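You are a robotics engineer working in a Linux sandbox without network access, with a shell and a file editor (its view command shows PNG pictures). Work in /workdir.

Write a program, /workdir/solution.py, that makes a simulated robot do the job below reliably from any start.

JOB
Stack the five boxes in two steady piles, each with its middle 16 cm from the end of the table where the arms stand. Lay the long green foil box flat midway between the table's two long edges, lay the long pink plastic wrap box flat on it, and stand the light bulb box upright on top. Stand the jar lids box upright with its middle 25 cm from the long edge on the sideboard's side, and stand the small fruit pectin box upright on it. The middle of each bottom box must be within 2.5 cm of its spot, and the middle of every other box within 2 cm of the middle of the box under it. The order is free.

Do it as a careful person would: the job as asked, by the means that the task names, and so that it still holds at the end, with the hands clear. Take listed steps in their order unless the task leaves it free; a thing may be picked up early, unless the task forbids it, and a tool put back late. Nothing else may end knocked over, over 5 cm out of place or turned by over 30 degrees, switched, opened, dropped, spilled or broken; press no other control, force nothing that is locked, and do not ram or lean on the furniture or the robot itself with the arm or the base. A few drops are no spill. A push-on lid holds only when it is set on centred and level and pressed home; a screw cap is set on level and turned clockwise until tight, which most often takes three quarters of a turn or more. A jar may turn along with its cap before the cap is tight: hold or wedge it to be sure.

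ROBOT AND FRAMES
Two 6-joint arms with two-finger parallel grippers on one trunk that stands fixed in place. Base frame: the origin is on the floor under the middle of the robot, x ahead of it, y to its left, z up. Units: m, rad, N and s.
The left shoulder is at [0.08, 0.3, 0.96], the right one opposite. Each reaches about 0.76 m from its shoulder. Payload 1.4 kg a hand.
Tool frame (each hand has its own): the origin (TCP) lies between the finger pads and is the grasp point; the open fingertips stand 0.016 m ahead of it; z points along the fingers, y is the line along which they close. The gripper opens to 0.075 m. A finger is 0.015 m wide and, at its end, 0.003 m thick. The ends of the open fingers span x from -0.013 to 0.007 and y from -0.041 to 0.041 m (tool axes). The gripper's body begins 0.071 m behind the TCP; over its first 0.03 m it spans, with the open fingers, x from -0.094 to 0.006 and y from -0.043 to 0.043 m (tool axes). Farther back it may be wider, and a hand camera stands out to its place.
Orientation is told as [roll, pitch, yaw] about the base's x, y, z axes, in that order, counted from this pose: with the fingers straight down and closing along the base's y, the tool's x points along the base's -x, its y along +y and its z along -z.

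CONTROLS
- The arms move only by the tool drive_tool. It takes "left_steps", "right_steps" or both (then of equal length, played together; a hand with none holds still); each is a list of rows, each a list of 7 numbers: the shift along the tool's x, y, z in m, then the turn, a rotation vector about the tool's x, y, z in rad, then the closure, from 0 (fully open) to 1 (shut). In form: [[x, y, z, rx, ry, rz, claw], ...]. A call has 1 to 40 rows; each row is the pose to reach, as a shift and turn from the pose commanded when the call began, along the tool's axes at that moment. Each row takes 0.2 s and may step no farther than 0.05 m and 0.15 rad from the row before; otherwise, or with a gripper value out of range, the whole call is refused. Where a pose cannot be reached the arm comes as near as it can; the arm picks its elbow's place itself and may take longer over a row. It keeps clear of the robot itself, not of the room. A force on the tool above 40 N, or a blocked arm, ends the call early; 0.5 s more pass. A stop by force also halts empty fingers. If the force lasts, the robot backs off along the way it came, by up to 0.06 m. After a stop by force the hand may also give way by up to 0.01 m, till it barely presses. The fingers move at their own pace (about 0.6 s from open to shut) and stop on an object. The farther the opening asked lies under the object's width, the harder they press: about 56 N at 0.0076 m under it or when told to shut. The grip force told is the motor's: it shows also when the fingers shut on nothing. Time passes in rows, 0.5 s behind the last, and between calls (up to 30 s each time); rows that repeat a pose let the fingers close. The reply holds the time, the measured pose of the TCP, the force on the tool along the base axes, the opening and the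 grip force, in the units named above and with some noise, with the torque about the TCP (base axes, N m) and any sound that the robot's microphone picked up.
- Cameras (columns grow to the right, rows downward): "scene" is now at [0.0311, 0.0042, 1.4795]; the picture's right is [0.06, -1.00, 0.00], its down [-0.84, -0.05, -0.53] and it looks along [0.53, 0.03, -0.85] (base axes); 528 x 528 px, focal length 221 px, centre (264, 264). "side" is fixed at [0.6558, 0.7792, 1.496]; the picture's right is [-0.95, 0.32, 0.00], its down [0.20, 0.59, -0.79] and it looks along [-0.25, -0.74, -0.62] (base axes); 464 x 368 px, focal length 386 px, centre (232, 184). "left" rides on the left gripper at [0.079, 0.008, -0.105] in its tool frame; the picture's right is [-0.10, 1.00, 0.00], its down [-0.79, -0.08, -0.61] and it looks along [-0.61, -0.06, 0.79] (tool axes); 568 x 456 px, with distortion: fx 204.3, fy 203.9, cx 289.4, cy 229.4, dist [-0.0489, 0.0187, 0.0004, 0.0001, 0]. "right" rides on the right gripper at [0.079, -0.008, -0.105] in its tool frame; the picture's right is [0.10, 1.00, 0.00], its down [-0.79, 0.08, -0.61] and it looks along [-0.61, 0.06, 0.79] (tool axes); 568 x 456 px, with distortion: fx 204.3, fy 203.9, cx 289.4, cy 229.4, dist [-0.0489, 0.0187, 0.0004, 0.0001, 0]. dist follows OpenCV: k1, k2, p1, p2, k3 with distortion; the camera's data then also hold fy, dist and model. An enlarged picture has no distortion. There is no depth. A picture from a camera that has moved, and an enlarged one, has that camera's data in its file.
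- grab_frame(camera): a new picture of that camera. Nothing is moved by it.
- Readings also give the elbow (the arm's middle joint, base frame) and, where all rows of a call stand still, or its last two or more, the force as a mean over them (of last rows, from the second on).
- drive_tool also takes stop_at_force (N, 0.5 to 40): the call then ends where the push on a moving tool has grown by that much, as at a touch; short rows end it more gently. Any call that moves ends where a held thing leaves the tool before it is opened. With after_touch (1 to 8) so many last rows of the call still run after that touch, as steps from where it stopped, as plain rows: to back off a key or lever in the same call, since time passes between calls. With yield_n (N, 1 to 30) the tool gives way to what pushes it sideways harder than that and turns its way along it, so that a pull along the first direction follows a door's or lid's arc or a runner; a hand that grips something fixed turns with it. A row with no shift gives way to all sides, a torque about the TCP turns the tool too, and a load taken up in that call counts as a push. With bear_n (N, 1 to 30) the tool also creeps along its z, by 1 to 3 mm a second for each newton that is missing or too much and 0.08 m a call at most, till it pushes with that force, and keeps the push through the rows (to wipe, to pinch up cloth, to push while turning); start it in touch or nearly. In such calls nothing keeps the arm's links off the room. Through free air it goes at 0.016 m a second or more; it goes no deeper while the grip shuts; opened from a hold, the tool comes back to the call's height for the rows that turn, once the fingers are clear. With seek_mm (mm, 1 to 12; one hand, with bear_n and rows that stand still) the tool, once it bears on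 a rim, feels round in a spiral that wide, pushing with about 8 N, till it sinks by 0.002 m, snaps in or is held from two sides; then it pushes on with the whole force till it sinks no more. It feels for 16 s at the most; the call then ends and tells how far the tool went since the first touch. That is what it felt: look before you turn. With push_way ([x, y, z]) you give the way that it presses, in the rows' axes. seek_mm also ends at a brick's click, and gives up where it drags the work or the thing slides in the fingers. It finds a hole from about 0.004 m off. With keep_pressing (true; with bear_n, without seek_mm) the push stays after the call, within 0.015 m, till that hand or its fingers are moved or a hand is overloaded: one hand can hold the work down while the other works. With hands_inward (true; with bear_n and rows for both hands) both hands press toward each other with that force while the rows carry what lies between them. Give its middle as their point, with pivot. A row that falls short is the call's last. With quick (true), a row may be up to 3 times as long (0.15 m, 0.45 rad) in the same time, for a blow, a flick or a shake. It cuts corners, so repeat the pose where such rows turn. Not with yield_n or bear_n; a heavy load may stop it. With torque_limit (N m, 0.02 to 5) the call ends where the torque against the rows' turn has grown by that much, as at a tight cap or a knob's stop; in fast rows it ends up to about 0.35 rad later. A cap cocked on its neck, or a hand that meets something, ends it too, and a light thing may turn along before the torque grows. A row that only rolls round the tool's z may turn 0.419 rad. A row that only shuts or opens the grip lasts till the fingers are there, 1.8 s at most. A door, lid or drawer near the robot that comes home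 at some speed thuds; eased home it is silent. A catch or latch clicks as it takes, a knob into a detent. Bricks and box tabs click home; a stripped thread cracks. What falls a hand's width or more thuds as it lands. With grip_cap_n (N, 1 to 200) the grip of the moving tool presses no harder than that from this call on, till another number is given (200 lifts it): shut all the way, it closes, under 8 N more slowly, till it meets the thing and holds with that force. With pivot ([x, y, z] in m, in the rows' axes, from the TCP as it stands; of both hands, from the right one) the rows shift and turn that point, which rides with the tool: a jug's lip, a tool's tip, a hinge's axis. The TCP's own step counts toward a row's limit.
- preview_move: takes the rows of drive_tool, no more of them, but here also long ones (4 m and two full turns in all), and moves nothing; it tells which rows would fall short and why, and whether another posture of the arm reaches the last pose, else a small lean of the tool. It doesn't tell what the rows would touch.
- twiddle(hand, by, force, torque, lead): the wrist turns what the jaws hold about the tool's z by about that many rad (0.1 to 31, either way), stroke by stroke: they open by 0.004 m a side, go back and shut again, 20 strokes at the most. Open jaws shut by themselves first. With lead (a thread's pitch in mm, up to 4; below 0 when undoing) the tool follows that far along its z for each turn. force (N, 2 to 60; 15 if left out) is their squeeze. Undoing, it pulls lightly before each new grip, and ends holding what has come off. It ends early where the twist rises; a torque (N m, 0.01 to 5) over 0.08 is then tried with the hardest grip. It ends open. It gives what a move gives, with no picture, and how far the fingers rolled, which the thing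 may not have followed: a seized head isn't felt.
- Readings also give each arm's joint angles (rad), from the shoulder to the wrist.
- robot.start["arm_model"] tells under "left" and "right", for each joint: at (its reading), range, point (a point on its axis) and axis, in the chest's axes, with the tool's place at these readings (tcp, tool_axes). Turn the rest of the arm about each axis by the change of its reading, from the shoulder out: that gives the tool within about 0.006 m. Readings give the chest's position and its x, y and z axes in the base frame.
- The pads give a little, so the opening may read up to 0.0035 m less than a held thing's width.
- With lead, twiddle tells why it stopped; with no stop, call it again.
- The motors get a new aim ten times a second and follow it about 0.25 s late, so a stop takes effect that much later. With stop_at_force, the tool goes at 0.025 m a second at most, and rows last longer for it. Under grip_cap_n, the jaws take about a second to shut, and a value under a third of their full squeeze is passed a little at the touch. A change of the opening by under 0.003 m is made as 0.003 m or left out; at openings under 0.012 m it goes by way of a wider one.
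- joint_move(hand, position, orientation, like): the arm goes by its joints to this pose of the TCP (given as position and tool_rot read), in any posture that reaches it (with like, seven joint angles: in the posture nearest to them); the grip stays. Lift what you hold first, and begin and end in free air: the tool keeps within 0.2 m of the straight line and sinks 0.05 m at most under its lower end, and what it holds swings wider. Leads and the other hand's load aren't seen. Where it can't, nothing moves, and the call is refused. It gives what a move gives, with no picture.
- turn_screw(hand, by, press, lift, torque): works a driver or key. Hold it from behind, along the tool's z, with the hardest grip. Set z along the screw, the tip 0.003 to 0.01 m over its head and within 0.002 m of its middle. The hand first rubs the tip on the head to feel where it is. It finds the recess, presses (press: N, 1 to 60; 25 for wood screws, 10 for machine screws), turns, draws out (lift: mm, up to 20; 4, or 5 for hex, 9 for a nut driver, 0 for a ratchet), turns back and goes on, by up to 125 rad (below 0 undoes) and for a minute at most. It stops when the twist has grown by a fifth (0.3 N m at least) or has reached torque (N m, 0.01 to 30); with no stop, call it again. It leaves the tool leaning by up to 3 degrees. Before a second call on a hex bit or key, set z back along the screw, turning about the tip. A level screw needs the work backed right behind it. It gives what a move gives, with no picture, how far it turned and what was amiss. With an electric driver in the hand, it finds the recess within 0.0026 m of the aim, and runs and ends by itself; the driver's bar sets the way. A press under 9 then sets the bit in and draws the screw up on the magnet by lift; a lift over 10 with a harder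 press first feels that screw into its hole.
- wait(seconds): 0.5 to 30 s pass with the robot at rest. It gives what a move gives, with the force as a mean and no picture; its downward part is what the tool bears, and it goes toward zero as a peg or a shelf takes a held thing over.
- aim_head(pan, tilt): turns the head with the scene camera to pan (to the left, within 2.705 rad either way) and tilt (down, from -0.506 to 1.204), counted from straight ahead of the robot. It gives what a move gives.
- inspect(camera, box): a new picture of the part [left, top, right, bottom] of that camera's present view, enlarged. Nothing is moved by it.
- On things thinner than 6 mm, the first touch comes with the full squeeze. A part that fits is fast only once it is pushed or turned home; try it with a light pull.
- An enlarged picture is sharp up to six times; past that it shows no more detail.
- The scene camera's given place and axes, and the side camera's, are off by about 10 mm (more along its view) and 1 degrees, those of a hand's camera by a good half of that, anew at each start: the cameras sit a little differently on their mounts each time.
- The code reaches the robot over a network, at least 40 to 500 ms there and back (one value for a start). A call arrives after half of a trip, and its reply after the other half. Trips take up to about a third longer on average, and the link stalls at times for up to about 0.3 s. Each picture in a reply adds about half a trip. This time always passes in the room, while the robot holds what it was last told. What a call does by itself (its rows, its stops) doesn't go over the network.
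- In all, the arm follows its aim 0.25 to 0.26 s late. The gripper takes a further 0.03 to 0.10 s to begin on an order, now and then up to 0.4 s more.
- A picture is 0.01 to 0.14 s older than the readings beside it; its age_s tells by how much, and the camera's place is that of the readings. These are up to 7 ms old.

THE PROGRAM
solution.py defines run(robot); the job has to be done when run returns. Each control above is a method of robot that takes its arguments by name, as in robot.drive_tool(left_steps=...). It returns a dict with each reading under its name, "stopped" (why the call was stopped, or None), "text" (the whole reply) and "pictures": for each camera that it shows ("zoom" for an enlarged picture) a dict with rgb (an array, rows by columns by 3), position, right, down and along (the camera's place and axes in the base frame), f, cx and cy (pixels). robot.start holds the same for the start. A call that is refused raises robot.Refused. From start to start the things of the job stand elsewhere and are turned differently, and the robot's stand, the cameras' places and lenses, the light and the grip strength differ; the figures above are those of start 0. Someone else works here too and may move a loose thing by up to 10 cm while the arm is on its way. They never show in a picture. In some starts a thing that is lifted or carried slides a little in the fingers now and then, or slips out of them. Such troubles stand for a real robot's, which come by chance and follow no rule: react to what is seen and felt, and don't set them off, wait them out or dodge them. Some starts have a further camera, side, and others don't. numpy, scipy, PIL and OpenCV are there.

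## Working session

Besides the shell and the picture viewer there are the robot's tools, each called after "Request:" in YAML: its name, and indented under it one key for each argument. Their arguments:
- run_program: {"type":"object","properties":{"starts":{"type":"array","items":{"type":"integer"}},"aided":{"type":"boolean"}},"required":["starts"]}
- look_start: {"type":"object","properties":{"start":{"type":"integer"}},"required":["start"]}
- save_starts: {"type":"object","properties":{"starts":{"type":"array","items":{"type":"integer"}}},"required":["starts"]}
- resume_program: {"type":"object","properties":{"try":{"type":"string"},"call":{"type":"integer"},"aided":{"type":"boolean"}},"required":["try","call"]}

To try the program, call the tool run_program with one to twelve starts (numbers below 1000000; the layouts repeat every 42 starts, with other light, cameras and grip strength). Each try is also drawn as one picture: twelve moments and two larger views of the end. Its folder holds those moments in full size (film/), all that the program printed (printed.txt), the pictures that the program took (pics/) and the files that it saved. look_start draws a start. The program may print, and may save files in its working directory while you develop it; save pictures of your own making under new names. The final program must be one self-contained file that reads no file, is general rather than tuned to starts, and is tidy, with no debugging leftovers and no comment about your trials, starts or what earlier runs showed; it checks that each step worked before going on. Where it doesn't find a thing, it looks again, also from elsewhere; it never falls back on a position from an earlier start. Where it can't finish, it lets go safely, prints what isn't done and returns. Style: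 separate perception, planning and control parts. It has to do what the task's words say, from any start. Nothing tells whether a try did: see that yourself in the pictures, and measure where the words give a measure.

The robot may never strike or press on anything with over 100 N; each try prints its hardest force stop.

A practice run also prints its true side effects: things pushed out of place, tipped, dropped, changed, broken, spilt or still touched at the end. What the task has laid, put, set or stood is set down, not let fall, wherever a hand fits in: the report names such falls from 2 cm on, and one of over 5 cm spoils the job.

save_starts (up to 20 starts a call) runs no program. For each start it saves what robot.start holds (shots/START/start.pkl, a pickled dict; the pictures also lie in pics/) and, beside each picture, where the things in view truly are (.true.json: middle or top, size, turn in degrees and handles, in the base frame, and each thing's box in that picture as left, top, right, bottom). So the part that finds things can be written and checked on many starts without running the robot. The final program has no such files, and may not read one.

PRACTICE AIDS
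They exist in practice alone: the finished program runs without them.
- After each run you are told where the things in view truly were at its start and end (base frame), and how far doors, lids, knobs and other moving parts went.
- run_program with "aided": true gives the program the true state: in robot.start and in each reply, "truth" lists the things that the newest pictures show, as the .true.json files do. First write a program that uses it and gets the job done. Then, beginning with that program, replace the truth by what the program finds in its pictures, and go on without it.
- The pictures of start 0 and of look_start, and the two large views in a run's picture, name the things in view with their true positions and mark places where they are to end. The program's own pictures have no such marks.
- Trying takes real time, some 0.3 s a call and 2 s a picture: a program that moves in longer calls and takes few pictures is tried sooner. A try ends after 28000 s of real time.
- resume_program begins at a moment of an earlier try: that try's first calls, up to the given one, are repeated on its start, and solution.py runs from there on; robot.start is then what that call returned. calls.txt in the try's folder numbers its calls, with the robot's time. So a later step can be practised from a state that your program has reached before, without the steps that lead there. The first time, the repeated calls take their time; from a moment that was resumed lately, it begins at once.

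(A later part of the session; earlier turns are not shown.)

```bash
cd /workdir; wc -l src/*.py; cat dev/build.sh; cat dev/rec.py; cat src/a_geometry.py
```

```text
  269 src/a_geometry.py
  286 src/b_outline.py
  149 src/c_belief.py
  181 src/d_eyes.py
  359 src/e_plan.py
 1244 total
#!/bin/bash
# build.sh [final]: joins the parts into dev/sol.py and solution.py
cd /workdir; cat src/[a-z]_*.py > dev/sol.py
if [ "$1" = final ]; then cp dev/sol.py solution.py; elif [ "$1" = run ]; then cat dev/sol.py dev/rec.py > solution.py; fi

# ---- development recorder ----
import pickle as _pickle, cv2 as _cv2, time as _time
class _Recorder:
    def __init__(s,robot):
        s._r=robot; s.start=robot.start; s.Refused=robot.Refused; s._f=open('log.pkl','wb'); s._n=0; s._save('start',{},robot.start)
    def _save(s,name,kw,r):
        if isinstance(r,dict):
            r=dict(r); r['pictures']={c:{k:v for k,v in p.items() if k!='rgb'} for c,p in r.get('pictures',{}).items()}
        _pickle.dump((name,kw,r),s._f); s._f.flush()
    def __getattr__(s,name):
        def call(**kw):
            try: r=getattr(s._r,name)(**kw)
            except s.Refused as e:
                s._save(name,kw,'REFUSED '+str(e)); raise
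            s._n+=1; s._save(name,kw,r); return r
        return call
_run=run
def run(robot):
    t=_time.time(); c=_time.process_time(); rec=_Recorder(robot)
    try: _run(rec)
    finally: print(f'[dev] real {_time.time()-t:.0f}s cpu {_time.process_time()-c:.0f}s calls {rec._n}')
"""Stack five boxes in two piles at the near end of a dining table.

Geometry    poses, the arms' kinematics and the shape of the robot
Perception  box, table and finger outlines in pictures, fused in one Kalman filter
Planning    which box goes where next, by which grasp and along which way
Control     arm motion, the checked steps of a transfer, and the job's loop
"""
from dataclasses import dataclass

import cv2
import numpy as np
from scipy.linalg import block_diag
from scipy.spatial.transform import Rotation

# Length, thickness and height of each thing as it is to stand, in m.
SIZES = {
    'foil': (0.31, 0.05, 0.05),
    'wrap': (0.31, 0.05, 0.05),
    'bulbs': (0.12, 0.062, 0.115),
    'lids': (0.09, 0.035, 0.09),
    'pectin': (0.08, 0.028, 0.10),
    'table': (1.70, 0.96, 0.025),
}
HALF = {name: np.array(size) / 2 for name, size in SIZES.items()}
TABLE_HEIGHT = 0.76

# The job: the boxes in the order of work, each with what it is to rest on.
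SUPPORT = {'foil': 'table', 'wrap': 'foil', 'lids': 'table', 'pectin': 'lids', 'bulbs': 'wrap'}
BOXES = tuple(SUPPORT)
FROM_END = 0.16
FROM_RIGHT_EDGE = {'foil': HALF['table'][1], 'lids': 0.25}

SIDES = ('left', 'right')
FULL_OPENING = 0.075


# ======================================================================================
# Geometry. Poses are 4 x 4 matrices, twists are (shift, turn); both may come in stacks.
# ======================================================================================

UP = np.array([0.0, 0.0, 1.0])
TOOL_DOWN = np.diag([-1.0, 1.0, -1.0])


def norm(v):
    return np.linalg.norm(v, axis=-1)


def unit(v):
    return v / np.maximum(norm(v), 1e-12)[..., None]


def wrap_angle(angle):
    return (angle + np.pi) % (2 * np.pi) - np.pi


def grid(*axes):
    """All combinations of the given values, one array for each argument."""
    return [a.ravel() for a in np.meshgrid(*axes, indexing='ij')]


def rot(v):
    v = np.array(v, float)
    return Rotation.from_rotvec(v.reshape(-1, 3)).as_matrix().reshape(v.shape[:-1] + (3, 3))


def turn(axis, angle):
    """Rotation about coordinate axis 0, 1 or 2."""
    return rot(np.asarray(angle)[..., None] * np.eye(3)[axis])


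def rotvec(R):
    return Rotation.from_matrix(R.reshape(-1, 3, 3)).as_rotvec().reshape(R.shape[:-2] + (3,))


def orthonormal(R):
    u, _, vt = np.linalg.svd(R)
    return u @ vt


def pose(R=np.eye(3), p=(0.0, 0.0, 0.0)):
    T = np.zeros(np.broadcast_shapes(np.shape(R)[:-2], np.shape(p)[:-1]) + (4, 4))
    T[..., :3, :3], T[..., :3, 3], T[..., 3, 3] = R, p, 1.0
    return T


def place(T):
    return T[..., :3, 3]


def axes(T):
    return T[..., :3, :3]


def times(R, v):
    return (R @ v[..., None])[..., 0]


def inv(T):
    R = np.swapaxes(axes(T), -1, -2)
    return pose(R, -times(R, place(T)))


def apply(T, points):
    return points @ np.swapaxes(axes(T), -1, -2) + place(T)[..., None, :]


def shifted(T, shift):
    return pose(axes(T), place(T) + shift)


def pivoted(point, twist):
    """The motion that turns about a point and then shifts."""
    R = rot(twist[..., 3:])
    return pose(R, point + twist[..., :3] - times(R, point))


def screw(twist):
    v, w = twist[..., :3], twist[..., 3:]
    wv = np.cross(w, v)
    return pose(rot(w), v + wv / 2 + np.cross(w, wv) / 6)


def unscrew(T):
    p, w = place(T), rotvec(axes(T))
    wp = np.cross(w, p)
    return np.concatenate([p - wp / 2 + np.cross(w, wp) / 12, w], axis=-1)


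def tool_pose(position, rpy):
    return pose(Rotation.from_euler('xyz', rpy).as_matrix() @ TOOL_DOWN, position)


def tool_rpy(T):
    return Rotation.from_matrix(axes(T) @ TOOL_DOWN).as_euler('xyz')


def box_distance(points, T, half):
    """Signed distance of points from a box."""
    d = np.abs((points - place(T)) @ axes(T)) - half
    return norm(np.maximum(d, 0)) + np.minimum(d.max(axis=-1), 0)


def resting_frame(name, T):
    """A box's axes, renamed so that z points up and y across it, and its half sizes in them."""
    R = axes(T)
    up = np.abs(R[2]).argmax()
    across = min((a for a in range(3) if a != up), key=lambda a: HALF[name][a])
    y, z = np.eye(3)[across], np.eye(3)[up] * np.sign(R[2, up])
    renaming = np.stack([np.cross(y, z), y, z], axis=1)
    return pose(renaming), np.abs(HALF[name] @ renaming)


def levelled(name, T, floor):
    """The pose in which a box comes to rest on a level surface."""
    frame, half = resting_frame(name, T)
    x = (T @ frame)[:3, 0]
    return pose(turn(2, np.arctan2(x[1], x[0])), [*place(T)[:2], floor + half[2]]) @ inv(frame)


def top_of(name, T):
    return place(T)[2] + resting_frame(name, T)[1][2]


def bottom_of(name, T):
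    return place(T)[2] - resting_frame(name, T)[1][2]


class Kinematics:
    """One arm: a swivel, three parallel hinges and a wrist with two axes."""

    LINK_MASSES = (1.3, 1.0, 0.8, 0.7)

    def __init__(self, model, chest):
        self.joints = [i for i, axis in enumerate(model['axis']) if norm(np.array(axis)) > 0.5]
        self.at, self.range, points, directions = (
            np.array(model[key], float)[self.joints] for key in ('at', 'range', 'point', 'axis'))
        self.points = P = apply(chest, points)
        self.directions = A = unit(directions @ axes(chest).T)
        self.tool = chest @ pose(orthonormal(np.array(model['tool_axes']).T), model['tcp'])
        wrist = P[4] + A[4] * ((P[5] - P[4]) @ A[4])
        self.wrist = apply(inv(self.tool), wrist[None])[0]
        self.base = np.array([P[0, 0], P[0, 1], P[1, 2]])
        self.offset = (P[1] - self.base) @ np.cross(A[1], UP)
        self.upper, self.fore, self.neck = norm(np.array([P[2] - P[1], P[3] - P[2], wrist - P[3]]))
        self.sign = np.sign([A[0] @ UP, 1, 1, 1, A[4] @ np.cross(A[1], wrist - P[3]),
                             A[5] @ self.tool[:3, 2]])
        self.zero = self.at - self.sign * self._angles(self.tool)[0]

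    def _angles(self, T):
        z = T[..., :3, 2]
        wrist = place(T) + axes(T) @ self.wrist - self.base
        out = unit(wrist * [1, 1, 0])
        side = np.cross(UP, out)
        across = np.sum(z * side, axis=-1)
        neck = unit(z - across[..., None] * side)
        hinge = np.cross(side, neck)
        reach = wrist - self.neck * neck - self.offset * out
        d, a, b = norm(reach), self.upper, self.fore
        shoulder = (-np.arctan2(reach[..., 2], np.sum(reach * out, axis=-1))
                    - np.arccos(np.clip((a * a + d * d - b * b) / (2 * a * d), -1, 1)))
        elbow = np.arccos(np.clip((d * d - a * a - b * b) / (2 * a * b), -1, 1))
        pitch = np.arctan2(-neck[..., 2], np.sum(neck * out, axis=-1))
        roll = np.arctan2(-np.sum(hinge * T[..., :3, 1], axis=-1), np.sum(hinge * T[..., :3, 0], axis=-1))
        angles = [np.arctan2(out[..., 1], out[..., 0]), shoulder, elbow,
                  wrap_angle(pitch - shoulder - elbow), -np.arcsin(np.clip(across, -1, 1)), roll]
        return np.stack(angles, axis=-1), a + b - d

    def inverse(self, T):
        """Joint angles for tool poses, and the length of arm to spare."""
        angles, spare = self._angles(T)
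        return self.zero + self.sign * angles, spare

    def spare(self, q):
        a, b = self.upper, self.fore
        elbow = (q[..., 2] - self.zero[2]) * self.sign[2]
        return np.sign(elbow) * (a + b - np.sqrt(a * a + b * b + 2 * a * b * np.cos(elbow)))

    def room(self, q):
        """How far the joints are from their stops."""
        return np.minimum(q - self.range[:, 0], self.range[:, 1] - q).min(axis=-1)

    def chain(self, q):
        """A point on each joint's axis, the axes, and the tool's pose."""
        T, points, directions = np.eye(4), [], []
        for j, (p, a) in enumerate(zip(self.points, self.directions)):
            R = rot(a * (q[..., j, None] - self.at[j]))
            T = T @ pose(R, p - R @ p)
            points.append(axes(T) @ p + place(T))
            directions.append(axes(T) @ a)
        return np.stack(points, axis=-2), np.stack(directions, axis=-2), T @ self.tool

    def forward(self, q):
        return self.chain(q)[2]

    def torques(self, q, load):
        """What the weight of the arm and of a load at the tool does to each joint."""
        P, A, T = self.chain(q)
        wrist = place(T) + axes(T) @ self.wrist
        centres = [(P[..., 1, :] + P[..., 2, :]) / 2, (P[..., 2, :] + P[..., 3, :]) / 2,
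                   0.3 * P[..., 3, :] + 0.7 * wrist, 0.6 * wrist + 0.4 * place(T), place(T)]
        total = 0.0
        for centre, mass, last in zip(centres, self.LINK_MASSES + (load,), (1, 2, 3, 4, 5)):
            moment = np.sum(np.cross(centre[..., None, :] - P, -9.81 * mass * UP) * A, axis=-1)
            total = total + moment * (np.arange(6) <= last)
        return total


# Cuts through a finger: z, thickness, and x of the edge away from the camera.
FINGER_CUTS = ((0.015, 0.003, -0.008), (0.005, 0.004, -0.014), (-0.005, 0.005, -0.021),
               (-0.015, 0.007, -0.029), (-0.026, 0.011, -0.041), (-0.037, 0.016, -0.053),
               (-0.049, 0.021, -0.072), (-0.061, 0.026, -0.093))


def gripper_parts(opening):
    """Both fingers, the body and the camera, each as balls (x, y, z, radius) in the tool frame."""
    fingers = [[(x, side * (opening + t) / 2, z, t / 2) for z, t, back in FINGER_CUTS
                for x in np.linspace(0.006 - t / 2, back + t / 2, 3)] for side in (1, -1)]
    body = [(x, y, -0.083, 0.013) for x in (-0.006, -0.031, -0.057, -0.082) for y in (-0.03, 0, 0.03)]
    body += [(-0.044, 0, -0.11, 0.034), (-0.044, 0, -0.166, 0.055)]
    camera = [(x, 0, -0.118, 0.01) for x in (0, 0.02, 0.04, 0.06)] + [(0.087, 0, -0.115, 0.022)]
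    return [np.array(part) for part in (*fingers, body, camera)]


def link_balls(points):
    """Balls along the upper arm and the forearm, from the points on the joints' axes."""
    share = np.linspace(0, 1, 6)[:, None]
    links = [points[..., j, None, :] * (1 - share) + points[..., j + 1, None, :] * share for j in (1, 2)]
    return links, np.full(len(share), 0.05)
```

```bash
cd /workdir; cat src/b_outline.py src/c_belief.py
```

```text
# ======================================================================================
# Perception
# ======================================================================================

GREEN, PINK, CREAM, WOOD, GREY = range(5)
PAINT = {'foil': GREEN, 'wrap': PINK, 'bulbs': CREAM, 'lids': CREAM, 'pectin': CREAM, 'table': WOOD}
BAND = 0.19     # share of a cream box's height that its dark band takes, at the top


def paints(rgb):
    """How well each pixel fits each paint, from 0 to 1."""
    def above(value, width):
        return np.clip(0.5 + value / (2 * width), 0, 1)

    c = np.log(cv2.GaussianBlur(rgb, (0, 0), 0.7) + 6)
    red, blue, light = c[..., 0] - c[..., 1], c[..., 2] - c[..., 1], c[..., 1]
    shade = above(4.5 - light, 0.25)
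    green = (above(0.055 + 0.13 * shade * above(-0.6 - blue, 0.1) - red, 0.04)
             * above(-0.2 - blue, 0.1) * above(light - 3.4, 0.2))
    pink = above(red - 0.12, 0.06) * above(blue - 0.02 + 0.2 * above(red - 0.5, 0.15), 0.04)
    cream = (above(0.29 + 0.1 * (1 - shade) - red, 0.05) * above(red + 0.07, 0.04) * above(blue + 0.47, 0.06)
             * above(light - 4.55, 0.15) * (1 - pink))
    wood = above(red - 0.15, 0.05) * above(red + blue + 0.08, 0.05) * above(4.9 - light, 0.2) * (1 - pink)
    grey = above(4.55 - light, 0.2) * above(0.3 - red, 0.1)
    return np.dstack([green, pink * above(light - 3.3, 0.2), cream, wood, grey])


def sample(image, pixels):
    """Interpolated values of an image of up to four channels."""
    flat = pixels.reshape(len(pixels), -1, 2).astype(np.float32)
    values = cv2.remap(image, flat[..., 0], flat[..., 1], cv2.INTER_LINEAR)
    return values.reshape(pixels.shape[:-1] + image.shape[2:])


def camera_pose(picture):
    return pose(orthonormal(np.array([picture[k] for k in ('right', 'down', 'along')]).T), picture['position'])


class View:
    """A picture without distortion, its paints, and a mask of the pixels that count."""

    def __init__(self, picture):
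        self.f = picture['f']
        self.centre = np.array([picture['cx'], picture['cy']]) - 0.5
        rgb = np.asarray(picture['rgb'], np.float32)
        self.valid = np.ones(rgb.shape[:2], np.float32)
        if 'dist' in picture:
            lens, pinhole = (np.array([[self.f, 0, self.centre[0]], [0, fy, self.centre[1]], [0, 0, 1]])
                             for fy in (picture['fy'], self.f))
            rgb, self.valid = (cv2.undistort(image, lens, np.array(picture['dist'], float), None, pinhole)
                               for image in (rgb, self.valid))
        self.rgb = cv2.GaussianBlur(rgb, (0, 0), 0.6)
        self.paints = paints(rgb)

    def pixels(self, points):
        return points[..., :2] / np.maximum(points[..., 2:], 1e-3) * self.f + self.centre

    def lookup(self, image, pixels):
        height, width = self.valid.shape
        return image[np.clip(pixels[..., 1] + 0.5, 0, height - 1).astype(int),
                     np.clip(pixels[..., 0] + 0.5, 0, width - 1).astype(int)]

    def cover(self, centres, radii):
        """Take the convex hull of some balls out of the pixels that count."""
        ring = turn(2, np.arange(8) * np.pi / 4)[:, :, 0]
        points = (centres[:, None] + radii[:, None, None] * ring).reshape(-1, 3)
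        points = points[points[:, 2] > 0.01]
        if len(points):
            hull = cv2.convexHull(np.clip(self.pixels(points), -5000, 5000).astype(np.int32))
            cv2.fillConvexPoly(self.valid, hull, 0)

    def blurred(self, paint, sigma):
        def blur(image):
            return cv2.GaussianBlur(image, (0, 0), sigma, borderType=cv2.BORDER_CONSTANT)
        return blur(self.paints[..., paint] * self.valid) / (blur(self.valid) + 1e-3)

    def slopes(self, paint, sigma):
        down, right = np.gradient(self.blurred(paint, sigma))
        slopes = np.dstack([right, down]) * (2.5 * sigma * self.valid[..., None])
        slopes[[0, -1]] = slopes[:, [0, -1]] = 0
        return slopes


class Outline:
    """Short pieces of the borders of a thing's painted faces, in the thing's frame."""

    def __init__(self, borders, paint, spacing):
        """A border: its ends, its face's normal and width, the way out of that face,
        and whether the next face has the same paint."""
        pieces = []
        for start, end, face, width, out, joined in borders:
            count = int(np.ceil(norm(end - start) / spacing))
            along = (end - start) / count
            pieces += [(start + along * (i + 0.5), along, face, width, out, joined) for i in range(count)]
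        self.point, self.along, self.face, self.width, self.out, self.joined = map(np.array, zip(*pieces))
        self.paint = paint

    @classmethod
    def of_box(cls, name):
        half = HALF[name] - (0.002 * (1 - UP) if name == 'table' else 0.0003)      # edges are rounded
        basis, banded, borders = np.eye(3), PAINT[name] == CREAM, []
        for a, side_a, b, side_b in zip(*grid(range(3), (-1, 1), range(3), (-1, 1))):
            if a == b:
                continue
            low, high = -half, half - (2 * half[2] * BAND * UP if banded and a != 2 else 0)
            start, end = low.copy(), high.copy()
            start[a] = end[a] = side_a * half[a]
            start[b] = end[b] = high[b] if side_b > 0 else low[b]
            at_top = (a, side_a) == (2, 1) or (b, side_b) == (2, 1)
            borders.append((start, end, side_a * basis[a], high[b] - low[b], side_b * basis[b],
                            not (banded and at_top)))
        return cls(borders, PAINT[name], 0.02 if name == 'table' else 0.006)

    @classmethod
    def of_fingers(cls):
        borders = []
        for side in (1, -1):
            corners = (FINGER_RIM + [0, FULL_OPENING / 2, 0]) * [1, side, 1]
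            towards_camera = unit(np.array([0.08, 0, -0.105]) - corners.mean(axis=0))
            for start, end in zip(corners, corners[1:]):
                out = side * unit(np.cross(end - start, towards_camera))
                borders.append((start, end, towards_camera, 0.02, out, False))
        return cls(borders, GREY, 0.002)


# An open finger's rim as its camera sees it, with y counted from its pad.
FINGER_RIM = np.array([(0.007, 0.0138, -0.03), (0.007, 0.0066, -0.0129), (0.007, 0.0018, 0.0142),
                       (0.0046, 0.0, 0.0166), (-0.008, 0.0, 0.0156), (-0.0363, 0.0, -0.025)])
OUTLINES = {name: Outline.of_box(name) for name in SIZES} | {'fingers': Outline.of_fingers()}


def hidden(points, T, half):
    """Which points, given in the camera's frame, lie behind a box."""
    origin, rays = place(inv(T)), points @ axes(T)
    rays = np.where(np.abs(rays) < 1e-9, 1e-9, rays)
    a, b = (-half - origin) / rays, (half - origin) / rays
    near, far = np.minimum(a, b).max(axis=-1), np.maximum(a, b).min(axis=-1)
    return (near < far) & (near < 0.995) & (far > 0)


class Trace:
    """The pieces of an outline that a view should show; all poses are in the camera's frame."""

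    def __init__(self, view, name, poses):
        outline, T = OUTLINES[name], poses[name]
        X, R = apply(T, outline.point), axes(T)
        pixels = view.pixels(X)
        along = view.pixels(X + outline.along @ R.T / 2) - view.pixels(X - outline.along @ R.T / 2)
        normal = unit(along[:, ::-1] * [1, -1])
        outward = np.sum(normal * (pixels - view.pixels(X - outline.out @ R.T * 0.002)), axis=1) / 0.002
        keep = ((np.sum(X * (outline.face @ R.T), axis=1) < 0) & (X[:, 2] > 0.02)
                & (np.abs(outward) * outline.width > 2))
        for other, U in poses.items():
            if other not in (name, 'table'):
                keep &= ~hidden(X, U, HALF[other])
        self.paint, self.pose = outline.paint, T
        self.point, self.pixels = outline.point[keep], pixels[keep]
        self.normal, self.length = (normal * np.sign(outward)[:, None])[keep], norm(along)[keep]
        self.crease = (outline.joined & (np.sum(X * (outline.out @ R.T), axis=1) < 0))[keep]
        self.lengthwise = np.abs(unit(outline.along[keep])[:, 0]) > 0.5

    def jacobian(self, view):
        """How far each piece moves along its normal, in pixels, for a twist of the thing."""
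        X = apply(self.pose, self.point)
        depthwise = -np.sum(self.normal * X[:, :2], axis=1, keepdims=True) / X[:, 2:]
        shift = (np.hstack([self.normal, depthwise]) * view.f / X[:, 2:]) @ axes(self.pose)
        return np.hstack([shift, np.cross(self.point, shift)])

    def edges(self, view, reach):
        """For each piece: the offset of the best edge near it, its strength, and whether it is in view."""
        if not len(self.point):
            return np.zeros(0), np.zeros(0), np.zeros(0, bool)
        steps = np.arange(-reach - 4.0, reach + 5.0)
        tangent = self.normal[:, ::-1] * [-1, 1]
        at = (self.pixels[:, None, None] + self.normal[:, None, None] * steps[:, None, None]
              + tangent[:, None, None] * np.array([[-1.5], [0], [1.5]]))
        colour = sample(view.rgb, at).mean(axis=2)
        paint, wood = sample(view.paints.take([self.paint, WOOD], axis=2), at).mean(axis=2).transpose(2, 0, 1)
        valid = sample(view.valid, at).min(axis=2) > 0.9
        valid = valid[:, 2:-6] & valid[:, 6:-2]
        change = norm(colour[:, 2:] - colour[:, :-2])
        before, here, after = change[:, 2:-4], change[:, 3:-3], change[:, 4:-2]
        likely = paint if self.paint == WOOD else np.maximum(paint, 0.4 * (1 - wood))       # in shade or glare
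        inside = np.maximum(likely[:, 2:-6], likely[:, 1:-7])
        outside = np.minimum(paint[:, 6:-2], paint[:, 7:-1])
        fit = inside * np.where(self.crease[:, None], 0.5 * outside, 1 - 0.7 * outside)
        strength = (here / (here + 25) * fit * valid * (here >= before) * (here > after)
                    * np.exp(-0.5 * (steps[4:-4] / reach) ** 2))
        best = np.arange(len(strength)), strength.argmax(axis=1)
        fine = (before - after)[best] / np.minimum((before - 2 * here + after)[best], -1e-6) / 2
        strength = np.where(strength[best] > 0.1, strength[best], 0)
        return steps[4:-4][best[1]] + fine * (strength > 0), strength, valid[:, reach]


@dataclass
class Sighting:
    """What one picture says about one thing."""
    fitted: np.ndarray      # its likeliest pose in the camera's frame
    pose: np.ndarray        # the same by this picture alone
    cov: np.ndarray
    seen: float             # pixels of outline that should show
    share: float            # of those, the share that does

    @property
    def good(self):
        return self.seen > 40 and self.share > 0.55

    @property
    def missed(self):
        return self.seen > 100 and self.share < 0.4


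def search(view, poses, spread, rng):
    """Twists that bring the outlines near their paints' borders, from coarse to fine."""
    mean, cov, weight = np.zeros(len(spread)), spread, np.linalg.inv(spread)
    for _ in range(9):
        moved = dict(zip(poses, np.array(list(poses.values())) @ screw(mean.reshape(-1, 6))))
        traces = [Trace(view, name, moved) for name in poses]
        draws = rng.multivariate_normal(mean, cov, 500, method='eigh')
        draws[0] = mean
        twists = draws.reshape(len(draws), -1, 6)
        strays = np.concatenate([((twists[:40, k] - twists[0, k]) @ trace.jacobian(view).T).std(axis=0)
                                 [view.lookup(view.valid, trace.pixels) > 0] for k, trace in enumerate(traces)])
        if not len(strays) or np.percentile(strays, 70) < 1.5:
            break
        sigma = np.clip(0.6 * np.percentile(strays, 70), 2, 12)
        slopes = {paint: view.slopes(paint, sigma) for paint in {trace.paint for trace in traces}}
        score = -np.sum(draws @ weight * draws, axis=1) / 2
        for k, (T, trace) in enumerate(zip(poses.values(), traces)):
            rim = ~trace.crease
            found = view.lookup(slopes[trace.paint], view.pixels(apply(T @ screw(twists[:, k]), trace.point[rim])))
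            score -= np.einsum('mni,ni,n->m', found, trace.normal[rim], np.sqrt(np.minimum(trace.length[rim], 9)) / 2)
        best = draws[np.argsort(-score)[:25]]
        mean, cov = best.mean(axis=0), 0.2 * cov + 1.1 * np.cov(best.T)
    return mean


def track(view, poses, spread, rng, others=None):
    """Fit outlines to a view. spread is the joint covariance of the poses' twists."""
    z, weight = search(view, poses, spread, rng), np.linalg.inv(spread)
    for reach in (6, 4, 3, 2, 2):
        moved = dict(zip(poses, np.array(list(poses.values())) @ screw(z.reshape(-1, 6))))
        traces = [Trace(view, name, (others or {}) | moved) for name in poses]
        found = [(trace.jacobian(view), *trace.edges(view, reach)) for trace in traces]
        step = np.zeros_like(z)
        for _ in range(4):
            normals, pulls = [], []
            for trace, (J, offset, strength, _), twist in zip(traces, found, step.reshape(-1, 6)):
                trust = strength * np.minimum(trace.length / 6, 1) / (1 + ((offset - J @ twist) / (0.35 * reach)) ** 2)
                normals.append(J.T @ (J * trust[:, None]))
                pulls.append(J.T @ (offset * trust))
            step = np.linalg.solve(block_diag(*normals) + weight, np.concatenate(pulls) - weight @ z)
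        z = z + step
    sightings = {}
    for name, trace, (J, offset, strength, in_view), twist, H, pull in zip(
            poses, traces, found, step.reshape(-1, 6), normals, pulls):
        length = np.minimum(trace.length, 12) * (in_view & ~trace.crease)
        hit = (strength > 0) & (np.abs(offset - J @ twist) < 1.5)
        share = min((length[part] @ hit[part] + 8) / (length[part].sum() + 8)
                    for part in (trace.lengthwise, ~trace.lengthwise))
        cov = np.linalg.inv(H + np.diag([1e3] * 3 + [10] * 3))
        depth = np.append(0.003 * place(trace.pose) @ axes(trace.pose), np.zeros(3))
        sightings[name] = Sighting(
            trace.pose @ screw(twist), trace.pose @ screw(twist + cov @ (pull - H @ twist)),
            4 * cov + np.outer(depth, depth) + np.diag([0.0004] * 3 + [0.003] * 3) ** 2, length.sum(), share)
    return sightings


def contrast(view, name, poses, depth=0.007):
    """For many guessed poses of a thing: how much more of its paint lies inside its outline than outside."""
    outline = OUTLINES[name]
    point, face, out, joined = (a[::3] for a in (outline.point, outline.face, outline.out, outline.joined))
    paint = view.blurred(outline.paint, max(1.0, 0.6 * depth * view.f / np.median(place(poses)[:, 2])))
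    scores = []
    for part in np.array_split(poses, len(poses) // 2000 + 1):
        eye = place(inv(part))
        shown = eye @ face.T > np.sum(point * face, axis=1)
        crease = joined & (eye @ out.T > np.sum(point * out, axis=1))
        inner, outer = (view.pixels(apply(part, point + way * depth * out)) for way in (-1, 1))
        shown = shown * view.lookup(view.valid, outer)
        inside, outside = view.lookup(paint, inner), view.lookup(paint, outer)
        score = np.where(crease, 0.3 * inside, inside - outside)
        scores.append(np.sum(score * shown, axis=1) / (shown.sum(axis=1) + 0.15 * len(point)))
    return np.concatenate(scores)


def spread_of(T, level, height, tilt, yaw):
    """Covariance of a thing's twist, from standard deviations along the room's axes."""
    R = block_diag(axes(T), axes(T))
    return R.T @ np.diag([level, level, height, tilt, tilt, yaw]) ** 2 @ R


class Belief:
    """Where things and hands truly are: one Kalman filter over cameras, arms, table and boxes.

    Its frame is the one in which the table stands level at its height and the scene camera
    has the ground position and heading that it is said to have.
    """

    SCENE_SD = (0, 0, 0.015, 0.02, 0.02, 0)
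    ARM_SD = {
        'offsets': (0.03, 0.03, 0.03, 0.06, 0.06, 0.06),
        'sag': (0, 0.003, 0.004, 0.02, 0.02, 0),
        'base': (0.02,) * 6,
        'rest': (0.0012,) * 3 + (0.004,) * 3,
        'mount': (0.006,) * 3 + (0.008,) * 3,
    }
    LOAD = 0.2

    def __init__(self, start):
        chest = pose(orthonormal(np.array(start['chest axes']).T), start['chest position'])
        self.arms = {side: Kinematics(start['arm_model'][side], chest) for side in SIDES}
        sds = {'scene': self.SCENE_SD} | {name: (0,) * 6 for name in SIZES}
        sds |= {(side, part): sd for side in SIDES for part, sd in self.ARM_SD.items()}
        self.slot = {key: slice(6 * i, 6 * i + 6) for i, key in enumerate(sds)}
        self.P = np.diag(np.concatenate(list(sds.values())) ** 2)
        self.x = np.zeros(len(self.P))
        self.head, self.mount, self.joints, self.opening = None, {}, {}, {}
        self.anchor, self.holder = {}, {}
        self.read(start)

    def read(self, reply):
        for side in SIDES:
            self.read_tool(side, tool_pose(reply[side + '_position'], reply[side + '_tool_rot']))
            self.opening[side] = reply[side + '_gripper_width']

    def read_tool(self, side, T):
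        """Take a tool pose as read; what the arm model leaves unexplained fades as the arm moves."""
        q = self.arms[side].inverse(T)[0]
        kept, i = np.exp(-norm(q - self.joints.get(side, q)) / 0.6), self.slot[side, 'rest']
        self.x[i] *= kept
        self.P[i] *= kept
        self.P[:, i] *= kept
        self.P[i, i] += (1 - kept ** 2) * np.diag(self.ARM_SD['rest']) ** 2
        self.joints[side] = q

    def _bend(self, side, q, x):
        torques = self.arms[side].torques(q, self.LOAD * (side in self.holder.values()))
        return x[..., self.slot[side, 'offsets']] + x[..., self.slot[side, 'sag']] * torques

    def _base(self, side, x):
        return pivoted(self.arms[side].base, x[..., self.slot[side, 'base']])

    def hand(self, side, x=None, q=None):
        """The true tool pose, now or at other joint readings."""
        x, q = self.x if x is None else x, self.joints[side] if q is None else q
        return (self._base(side, x) @ self.arms[side].forward(q + self._bend(side, q, x))
                @ screw(x[..., self.slot[side, 'rest']]))

    def joints_for(self, side, T):
        """The joint readings at which the tool truly has these poses, and the length of arm to spare."""
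        arm = self.arms[side]
        q, spare = arm.inverse(inv(self._base(side, self.x)) @ T @ screw(-self.x[self.slot[side, 'rest']]))
        q = q - self._bend(side, q - self.x[self.slot[side, 'offsets']], self.x)
        return q, np.minimum(spare, arm.spare(q))

    def camera(self, camera, x=None):
        x = self.x if x is None else x
        if camera == 'scene':
            return pivoted(place(self.head), x[..., self.slot['scene']]) @ self.head
        mount = self.mount[camera]
        return self.hand(camera, x) @ pivoted(place(mount), x[..., self.slot[camera, 'mount']]) @ mount

    def thing(self, name, x=None):
        x = self.x if x is None else x
        if name in SIDES:
            return self.hand(name, x)
        T = self.anchor[name] @ screw(x[..., self.slot[name]])
        return self.hand(self.holder[name], x) @ T if name in self.holder else T

    def things(self):
        return {name: self.thing(name) for name in self.anchor}

    def put(self, name, T, cov, holder=None):
        """Start anew with a thing, at a pose in the room or in a hand."""
        self.forget(name)
        self.anchor[name], self.P[self.slot[name], self.slot[name]] = T, cov
        if holder:
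            self.holder[name] = holder

    def forget(self, name):
        i = self.slot[name]
        self.x[i], self.P[i], self.P[:, i] = 0, 0, 0
        self.anchor.pop(name, None)
        self.holder.pop(name, None)

    def loosen(self, name, cov):
        self.P[self.slot[name], self.slot[name]] += cov

    def _misfit(self, camera, poses, x):
        """Twists from the given poses to the believed ones, seen from a camera, and their slopes."""
        states = x + np.vstack([0 * x, 1e-6 * np.eye(len(x))])
        into_camera = inv(self.camera(camera, states))
        twists = np.hstack([unscrew(inv(T) @ into_camera @ self.thing(name, states)) for name, T in poses.items()])
        return twists[0], (twists[1:] - twists[0]).T / 1e-6

    def expect(self, camera, names):
        """Poses in a camera's frame, and the joint covariance of their twists."""
        poses = {name: inv(self.camera(camera)) @ self.thing(name) for name in names}
        J = self._misfit(camera, poses, self.x)[1]
        return poses, J @ self.P @ J.T

    def fuse(self, camera, sightings):
        """Take in what a picture says. A box that disagrees with all else has been moved."""
        poses = {name: s.pose for name, s in sightings.items()}
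        noise, x = block_diag(*(s.cov for s in sightings.values())), self.x
        for round_ in range(3):
            misfit, J = self._misfit(camera, poses, x)
            misfit = misfit + J @ (self.x - x)
            weight = np.linalg.inv(J @ self.P @ J.T + noise)
            if round_ == 1:
                name, surprise = self._odd_one(poses, misfit, weight)
                if surprise > 30 and name in BOXES:
                    self.loosen(name, spread_of(self.thing(name), 0.01, 0.003, 0.03, 0.08))
                    weight = np.linalg.inv(J @ self.P @ J.T + noise)
            gain = self.P @ J.T @ weight
            x = self.x - gain @ misfit
        rest = np.eye(len(x)) - gain @ J
        self.x, self.P = x, rest @ self.P @ rest.T + gain @ noise @ gain.T

    @staticmethod
    def _odd_one(names, misfit, weight):
        pulls = (weight @ misfit).reshape(-1, 6)
        surprises = {name: pull @ np.linalg.solve(weight[6 * k:6 * k + 6, 6 * k:6 * k + 6], pull)
                     for k, (name, pull) in enumerate(zip(names, pulls))}
        return max(surprises.items(), key=lambda item: item[1])

    def robot_parts(self, side):
        """The gripper's parts and the arm's links, each as centres and radii of balls."""
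        hand = self.hand(side)
        parts = [(apply(hand, balls[:, :3]), balls[:, 3]) for balls in gripper_parts(self.opening[side])]
        links, radii = link_balls(self.arms[side].chain(self.joints[side])[0])
        return parts + [(centres, radii) for centres in links]
```

```bash
cd /workdir; cat src/d_eyes.py
```

```text
def resting_spread(T, level, yaw):
    return spread_of(T, level, 0.0015, 0.015, yaw)


def best_distinct(poses, scores, count, apart):
    """The best-scored poses, leaving out those close to a better one."""
    chosen = []
    for i in np.argsort(-scores)[:400]:
        if len(chosen) < count and all(norm(unscrew(inv(T) @ poses[i]) * [1, 1, 1, 0.05, 0.05, 0.05]) > apart
                                       for T in chosen):
            chosen.append(poses[i])
    return chosen


def surface_points(name):
    half = HALF[name]
    points = np.stack(grid(*(np.linspace(-h, h, int(np.ceil(h / 0.0126)) + 1) for h in half)), axis=1)
    return points[(np.abs(points) > half - 1e-9).any(axis=1)]


SURFACE = {name: surface_points(name) for name in BOXES}


def gap_between(name, T, other, U):
    """Distance between two boxes, below zero where they overlap."""
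    return np.minimum(box_distance(apply(T, SURFACE[name]), U, HALF[other]).min(axis=-1),
                      box_distance(apply(inv(T) @ U, SURFACE[other]), np.eye(4), HALF[name]).min(axis=-1))


class Eyes:
    """Takes pictures and keeps the belief in step with them."""

    def __init__(self, robot, belief):
        self.robot, self.belief, self.rng = robot, belief, np.random.default_rng(0)
        self.scene = None

    # ---- pictures

    def _view(self, camera, picture):
        """A view in which the robot's own parts do not count."""
        belief, view = self.belief, View(picture)
        view.camera = camera
        if camera == 'scene':
            belief.head = camera_pose(picture)
            parts, extra = belief.robot_parts('left') + belief.robot_parts('right'), 0.006
        else:
            belief.read_tool(camera, camera_pose(picture) @ inv(belief.mount[camera]))
            parts, extra = belief.robot_parts(camera)[:3], 0.0015
        into_camera = inv(belief.camera(camera))
        for centres, radii in parts:
            view.cover(apply(into_camera, centres), radii + extra)
        return view

    def snapshot(self, camera):
        view = self._view(camera, self.robot.grab_frame(camera=camera)['pictures'][camera])
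        if camera == 'scene':
            self.scene = view
        return view

    def close_up(self, points):
        """An enlarged part of the scene picture that holds these points."""
        pixels = self.scene.pixels(apply(inv(self.belief.camera('scene')), points))
        size = self.scene.valid.shape[::-1]
        half = np.clip(np.ptp(pixels, axis=0).max() / 2 + 10, min(size) / 12, min(size) / 2)
        middle = np.clip((pixels.min(axis=0) + pixels.max(axis=0)) / 2, half, size - half)
        box = [int(v) for v in (*(middle - half), *(middle + half))]
        return self._view('scene', self.robot.inspect(camera='scene', box=box)['pictures']['zoom'])

    def close_up_of(self, *names):
        return self.close_up(np.vstack([apply(self.belief.thing(name), SURFACE[name]) for name in names]))

    def overview(self):
        """The near part of the table."""
        x, y, z = grid((-0.03 - HALF['table'][0], 0.6 - HALF['table'][0]), (-0.52, 0.52), (0, 0.12))
        return self.close_up(apply(self.belief.thing('table'), np.stack([x, y, z], axis=1)))

    # ---- following what is known

    def observe(self, view, with_table=False, tries=1):
        """Fit all known things to a view, fuse those that fit, and return every sighting."""
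        names = [name for name in self.belief.anchor if with_table or name != 'table']
        if not names:
            return {}
        poses, spread = self.belief.expect(view.camera, names)
        spread = spread + np.diag(([0.001] * 3 + [0.01] * 3) * len(names)) ** 2
        sightings = max((track(view, poses, spread, self.rng) for _ in range(tries)),
                        key=lambda fit: sum(s.seen * s.share for s in fit.values()))
        good = {name: s for name, s in sightings.items() if s.good}
        if len(good) >= (1 if tries == 1 else 2):
            self.belief.fuse(view.camera, good)
            return sightings
        return sightings if tries == 1 else {}

    def calibrate_mount(self, side):
        """Find a hand camera's true place from the open fingers in its picture."""
        belief = self.belief
        picture = self.robot.inspect(camera=side, box=[170, 130, 410, 322])['pictures']['zoom']
        belief.mount.setdefault(side, inv(belief.arms[side].forward(belief.joints[side])) @ camera_pose(picture))
        poses, spread = belief.expect(side, [side])
        view = View(picture)
        sighting = max((track(view, {'fingers': poses[side]}, spread, self.rng)['fingers'] for _ in range(3)),
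                       key=lambda s: s.share)
        if sighting.share > 0.7:
            belief.fuse(side, {side: sighting})
        return sighting.share > 0.7

    # ---- finding what is not

    def find_table(self, view):
        """Find the table's near end against the floor, then slide it along until the long edges fit too."""
        belief, into_camera = self.belief, inv(self.belief.camera('scene'))
        end, y, yaw = grid(np.arange(0.15, 0.65, 0.01), np.arange(-0.4, 0.41, 0.04), np.radians(np.arange(-15, 16)))
        ends = pose(turn(2, yaw), np.stack([end, y, 0 * y + TABLE_HEIGHT], axis=1))
        strip = np.stack(grid((0.0, 0.02, 0.05, 0.09), np.linspace(-0.46, 0.46, 24), (0.0,)), axis=1)
        wood = view.blurred(WOOD, 1.0)
        beyond, before = (view.lookup(wood, view.pixels(apply(into_camera @ ends, points))).mean(axis=1)
                          for points in (strip, -strip - [0.02, 0, 0]))
        rough = ends[(beyond - before).argmax()] @ pose(p=HALF['table'] * [1, 0, -1])
        fits = []
        for slide in np.arange(-0.21, 0.22, 0.03):
            T = rough @ pose(p=(0, slide, 0))
            belief.put('table', T, spread_of(T, 0.02, 0.003, 1e-4, 0.02))
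            fits.append((track(view, *belief.expect('scene', ['table']), self.rng)['table'], T))
        sighting, T = max(fits, key=lambda fit: fit[0].share)
        belief.forget('table')
        if sighting.share > 0.45:
            belief.put('table', T, spread_of(T, 0.05, 0.003, 1e-4, 0.05))
            belief.fuse('scene', {'table': sighting})
        return 'table' in belief.anchor

    def _guesses(self, view, name, fallen, near):
        """Poses in which a box might rest, on the table or on another box, where its paint shows."""
        things = self.belief.things()
        x, y = grid(np.arange(-0.03, 0.62, 0.008) - HALF['table'][0], np.arange(-0.48, 0.481, 0.008))
        spots = apply(things['table'], np.stack([x, y, 0 * x], axis=1))
        spots[:, 2] = TABLE_HEIGHT
        if near is not None:
            spots = spots[norm(spots[:, :2] - near[:2]) < 0.15]
        for other in sorted(set(things) - {name, 'table'}, key=lambda n: top_of(n, things[n])):
            if other not in self.belief.holder:
                above = np.column_stack([spots[:, :2], np.full(len(spots), place(things[other])[2])])
                spots[box_distance(above, things[other], HALF[other]) < 0, 2] = top_of(other, things[other])
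        faces = [(0, 0.0, 180)] if not fallen else [(1, np.pi / 2, 360), (0, np.pi / 2, 360), (0, np.pi, 180)]
        into_camera, paint, guesses = inv(self.belief.camera(view.camera)), view.blurred(PAINT[name], 3), []
        for axis, angle, span in faces:
            lying = pose(turn(axis, angle))
            height = resting_frame(name, lying)[1][2]
            tops = apply(into_camera, spots + 2 * height * UP)
            pixels = view.pixels(tops)
            shown = (view.lookup(paint, pixels) > 0.25) | (view.lookup(view.valid, pixels) == 0) & (near is not None)
            yaws = np.radians(np.arange(0, span, 6 if HALF[name][0] > 0.1 else 12))
            guesses.append((pose(turn(2, yaws)[:, None], spots[shown] + height * UP) @ lying).reshape(-1, 4, 4))
        return np.concatenate(guesses)

    def _candidates(self, view, name, fallen, near):
        """Sightings of a box that is not where it was thought to be, with their poses in the room."""
        camera, guesses = self.belief.camera(view.camera), self._guesses(view, name, fallen, near)
        if not len(guesses):
            return []
        others = {n: inv(camera) @ T for n, T in self.belief.things().items() if n != name}
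        found = []
        for T in best_distinct(guesses, contrast(view, name, inv(camera) @ guesses), 5, 0.02):
            spread = spread_of(T, 0.007, 0.003, 0.02, 0.08)
            sighting = track(view, {name: inv(camera) @ T}, spread, self.rng, others)[name]
            if sighting.good and sighting.seen > 100:
                found.append((name, sighting, levelled(name, camera @ sighting.fitted, bottom_of(name, T))))
        return found

    def find(self, view, names, fallen=False, near=None):
        """Search a view for these boxes; the best fits claim their places first. Returns those found."""
        belief, found = self.belief, set()
        candidates = [c for name in names for c in self._candidates(view, name, fallen, near)]
        for name, sighting, T in sorted(candidates, key=lambda c: -c[1].share):
            rivals = {n: U for n, U in belief.things().items() if n != 'table' and (n in found or n not in names)}
            if name not in found and all(gap_between(name, T, n, U) > -0.008 for n, U in rivals.items()):
                belief.put(name, T, resting_spread(T, 0.02, 0.15))
                belief.fuse(view.camera, {name: sighting})
                found.add(name)
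        return found
```

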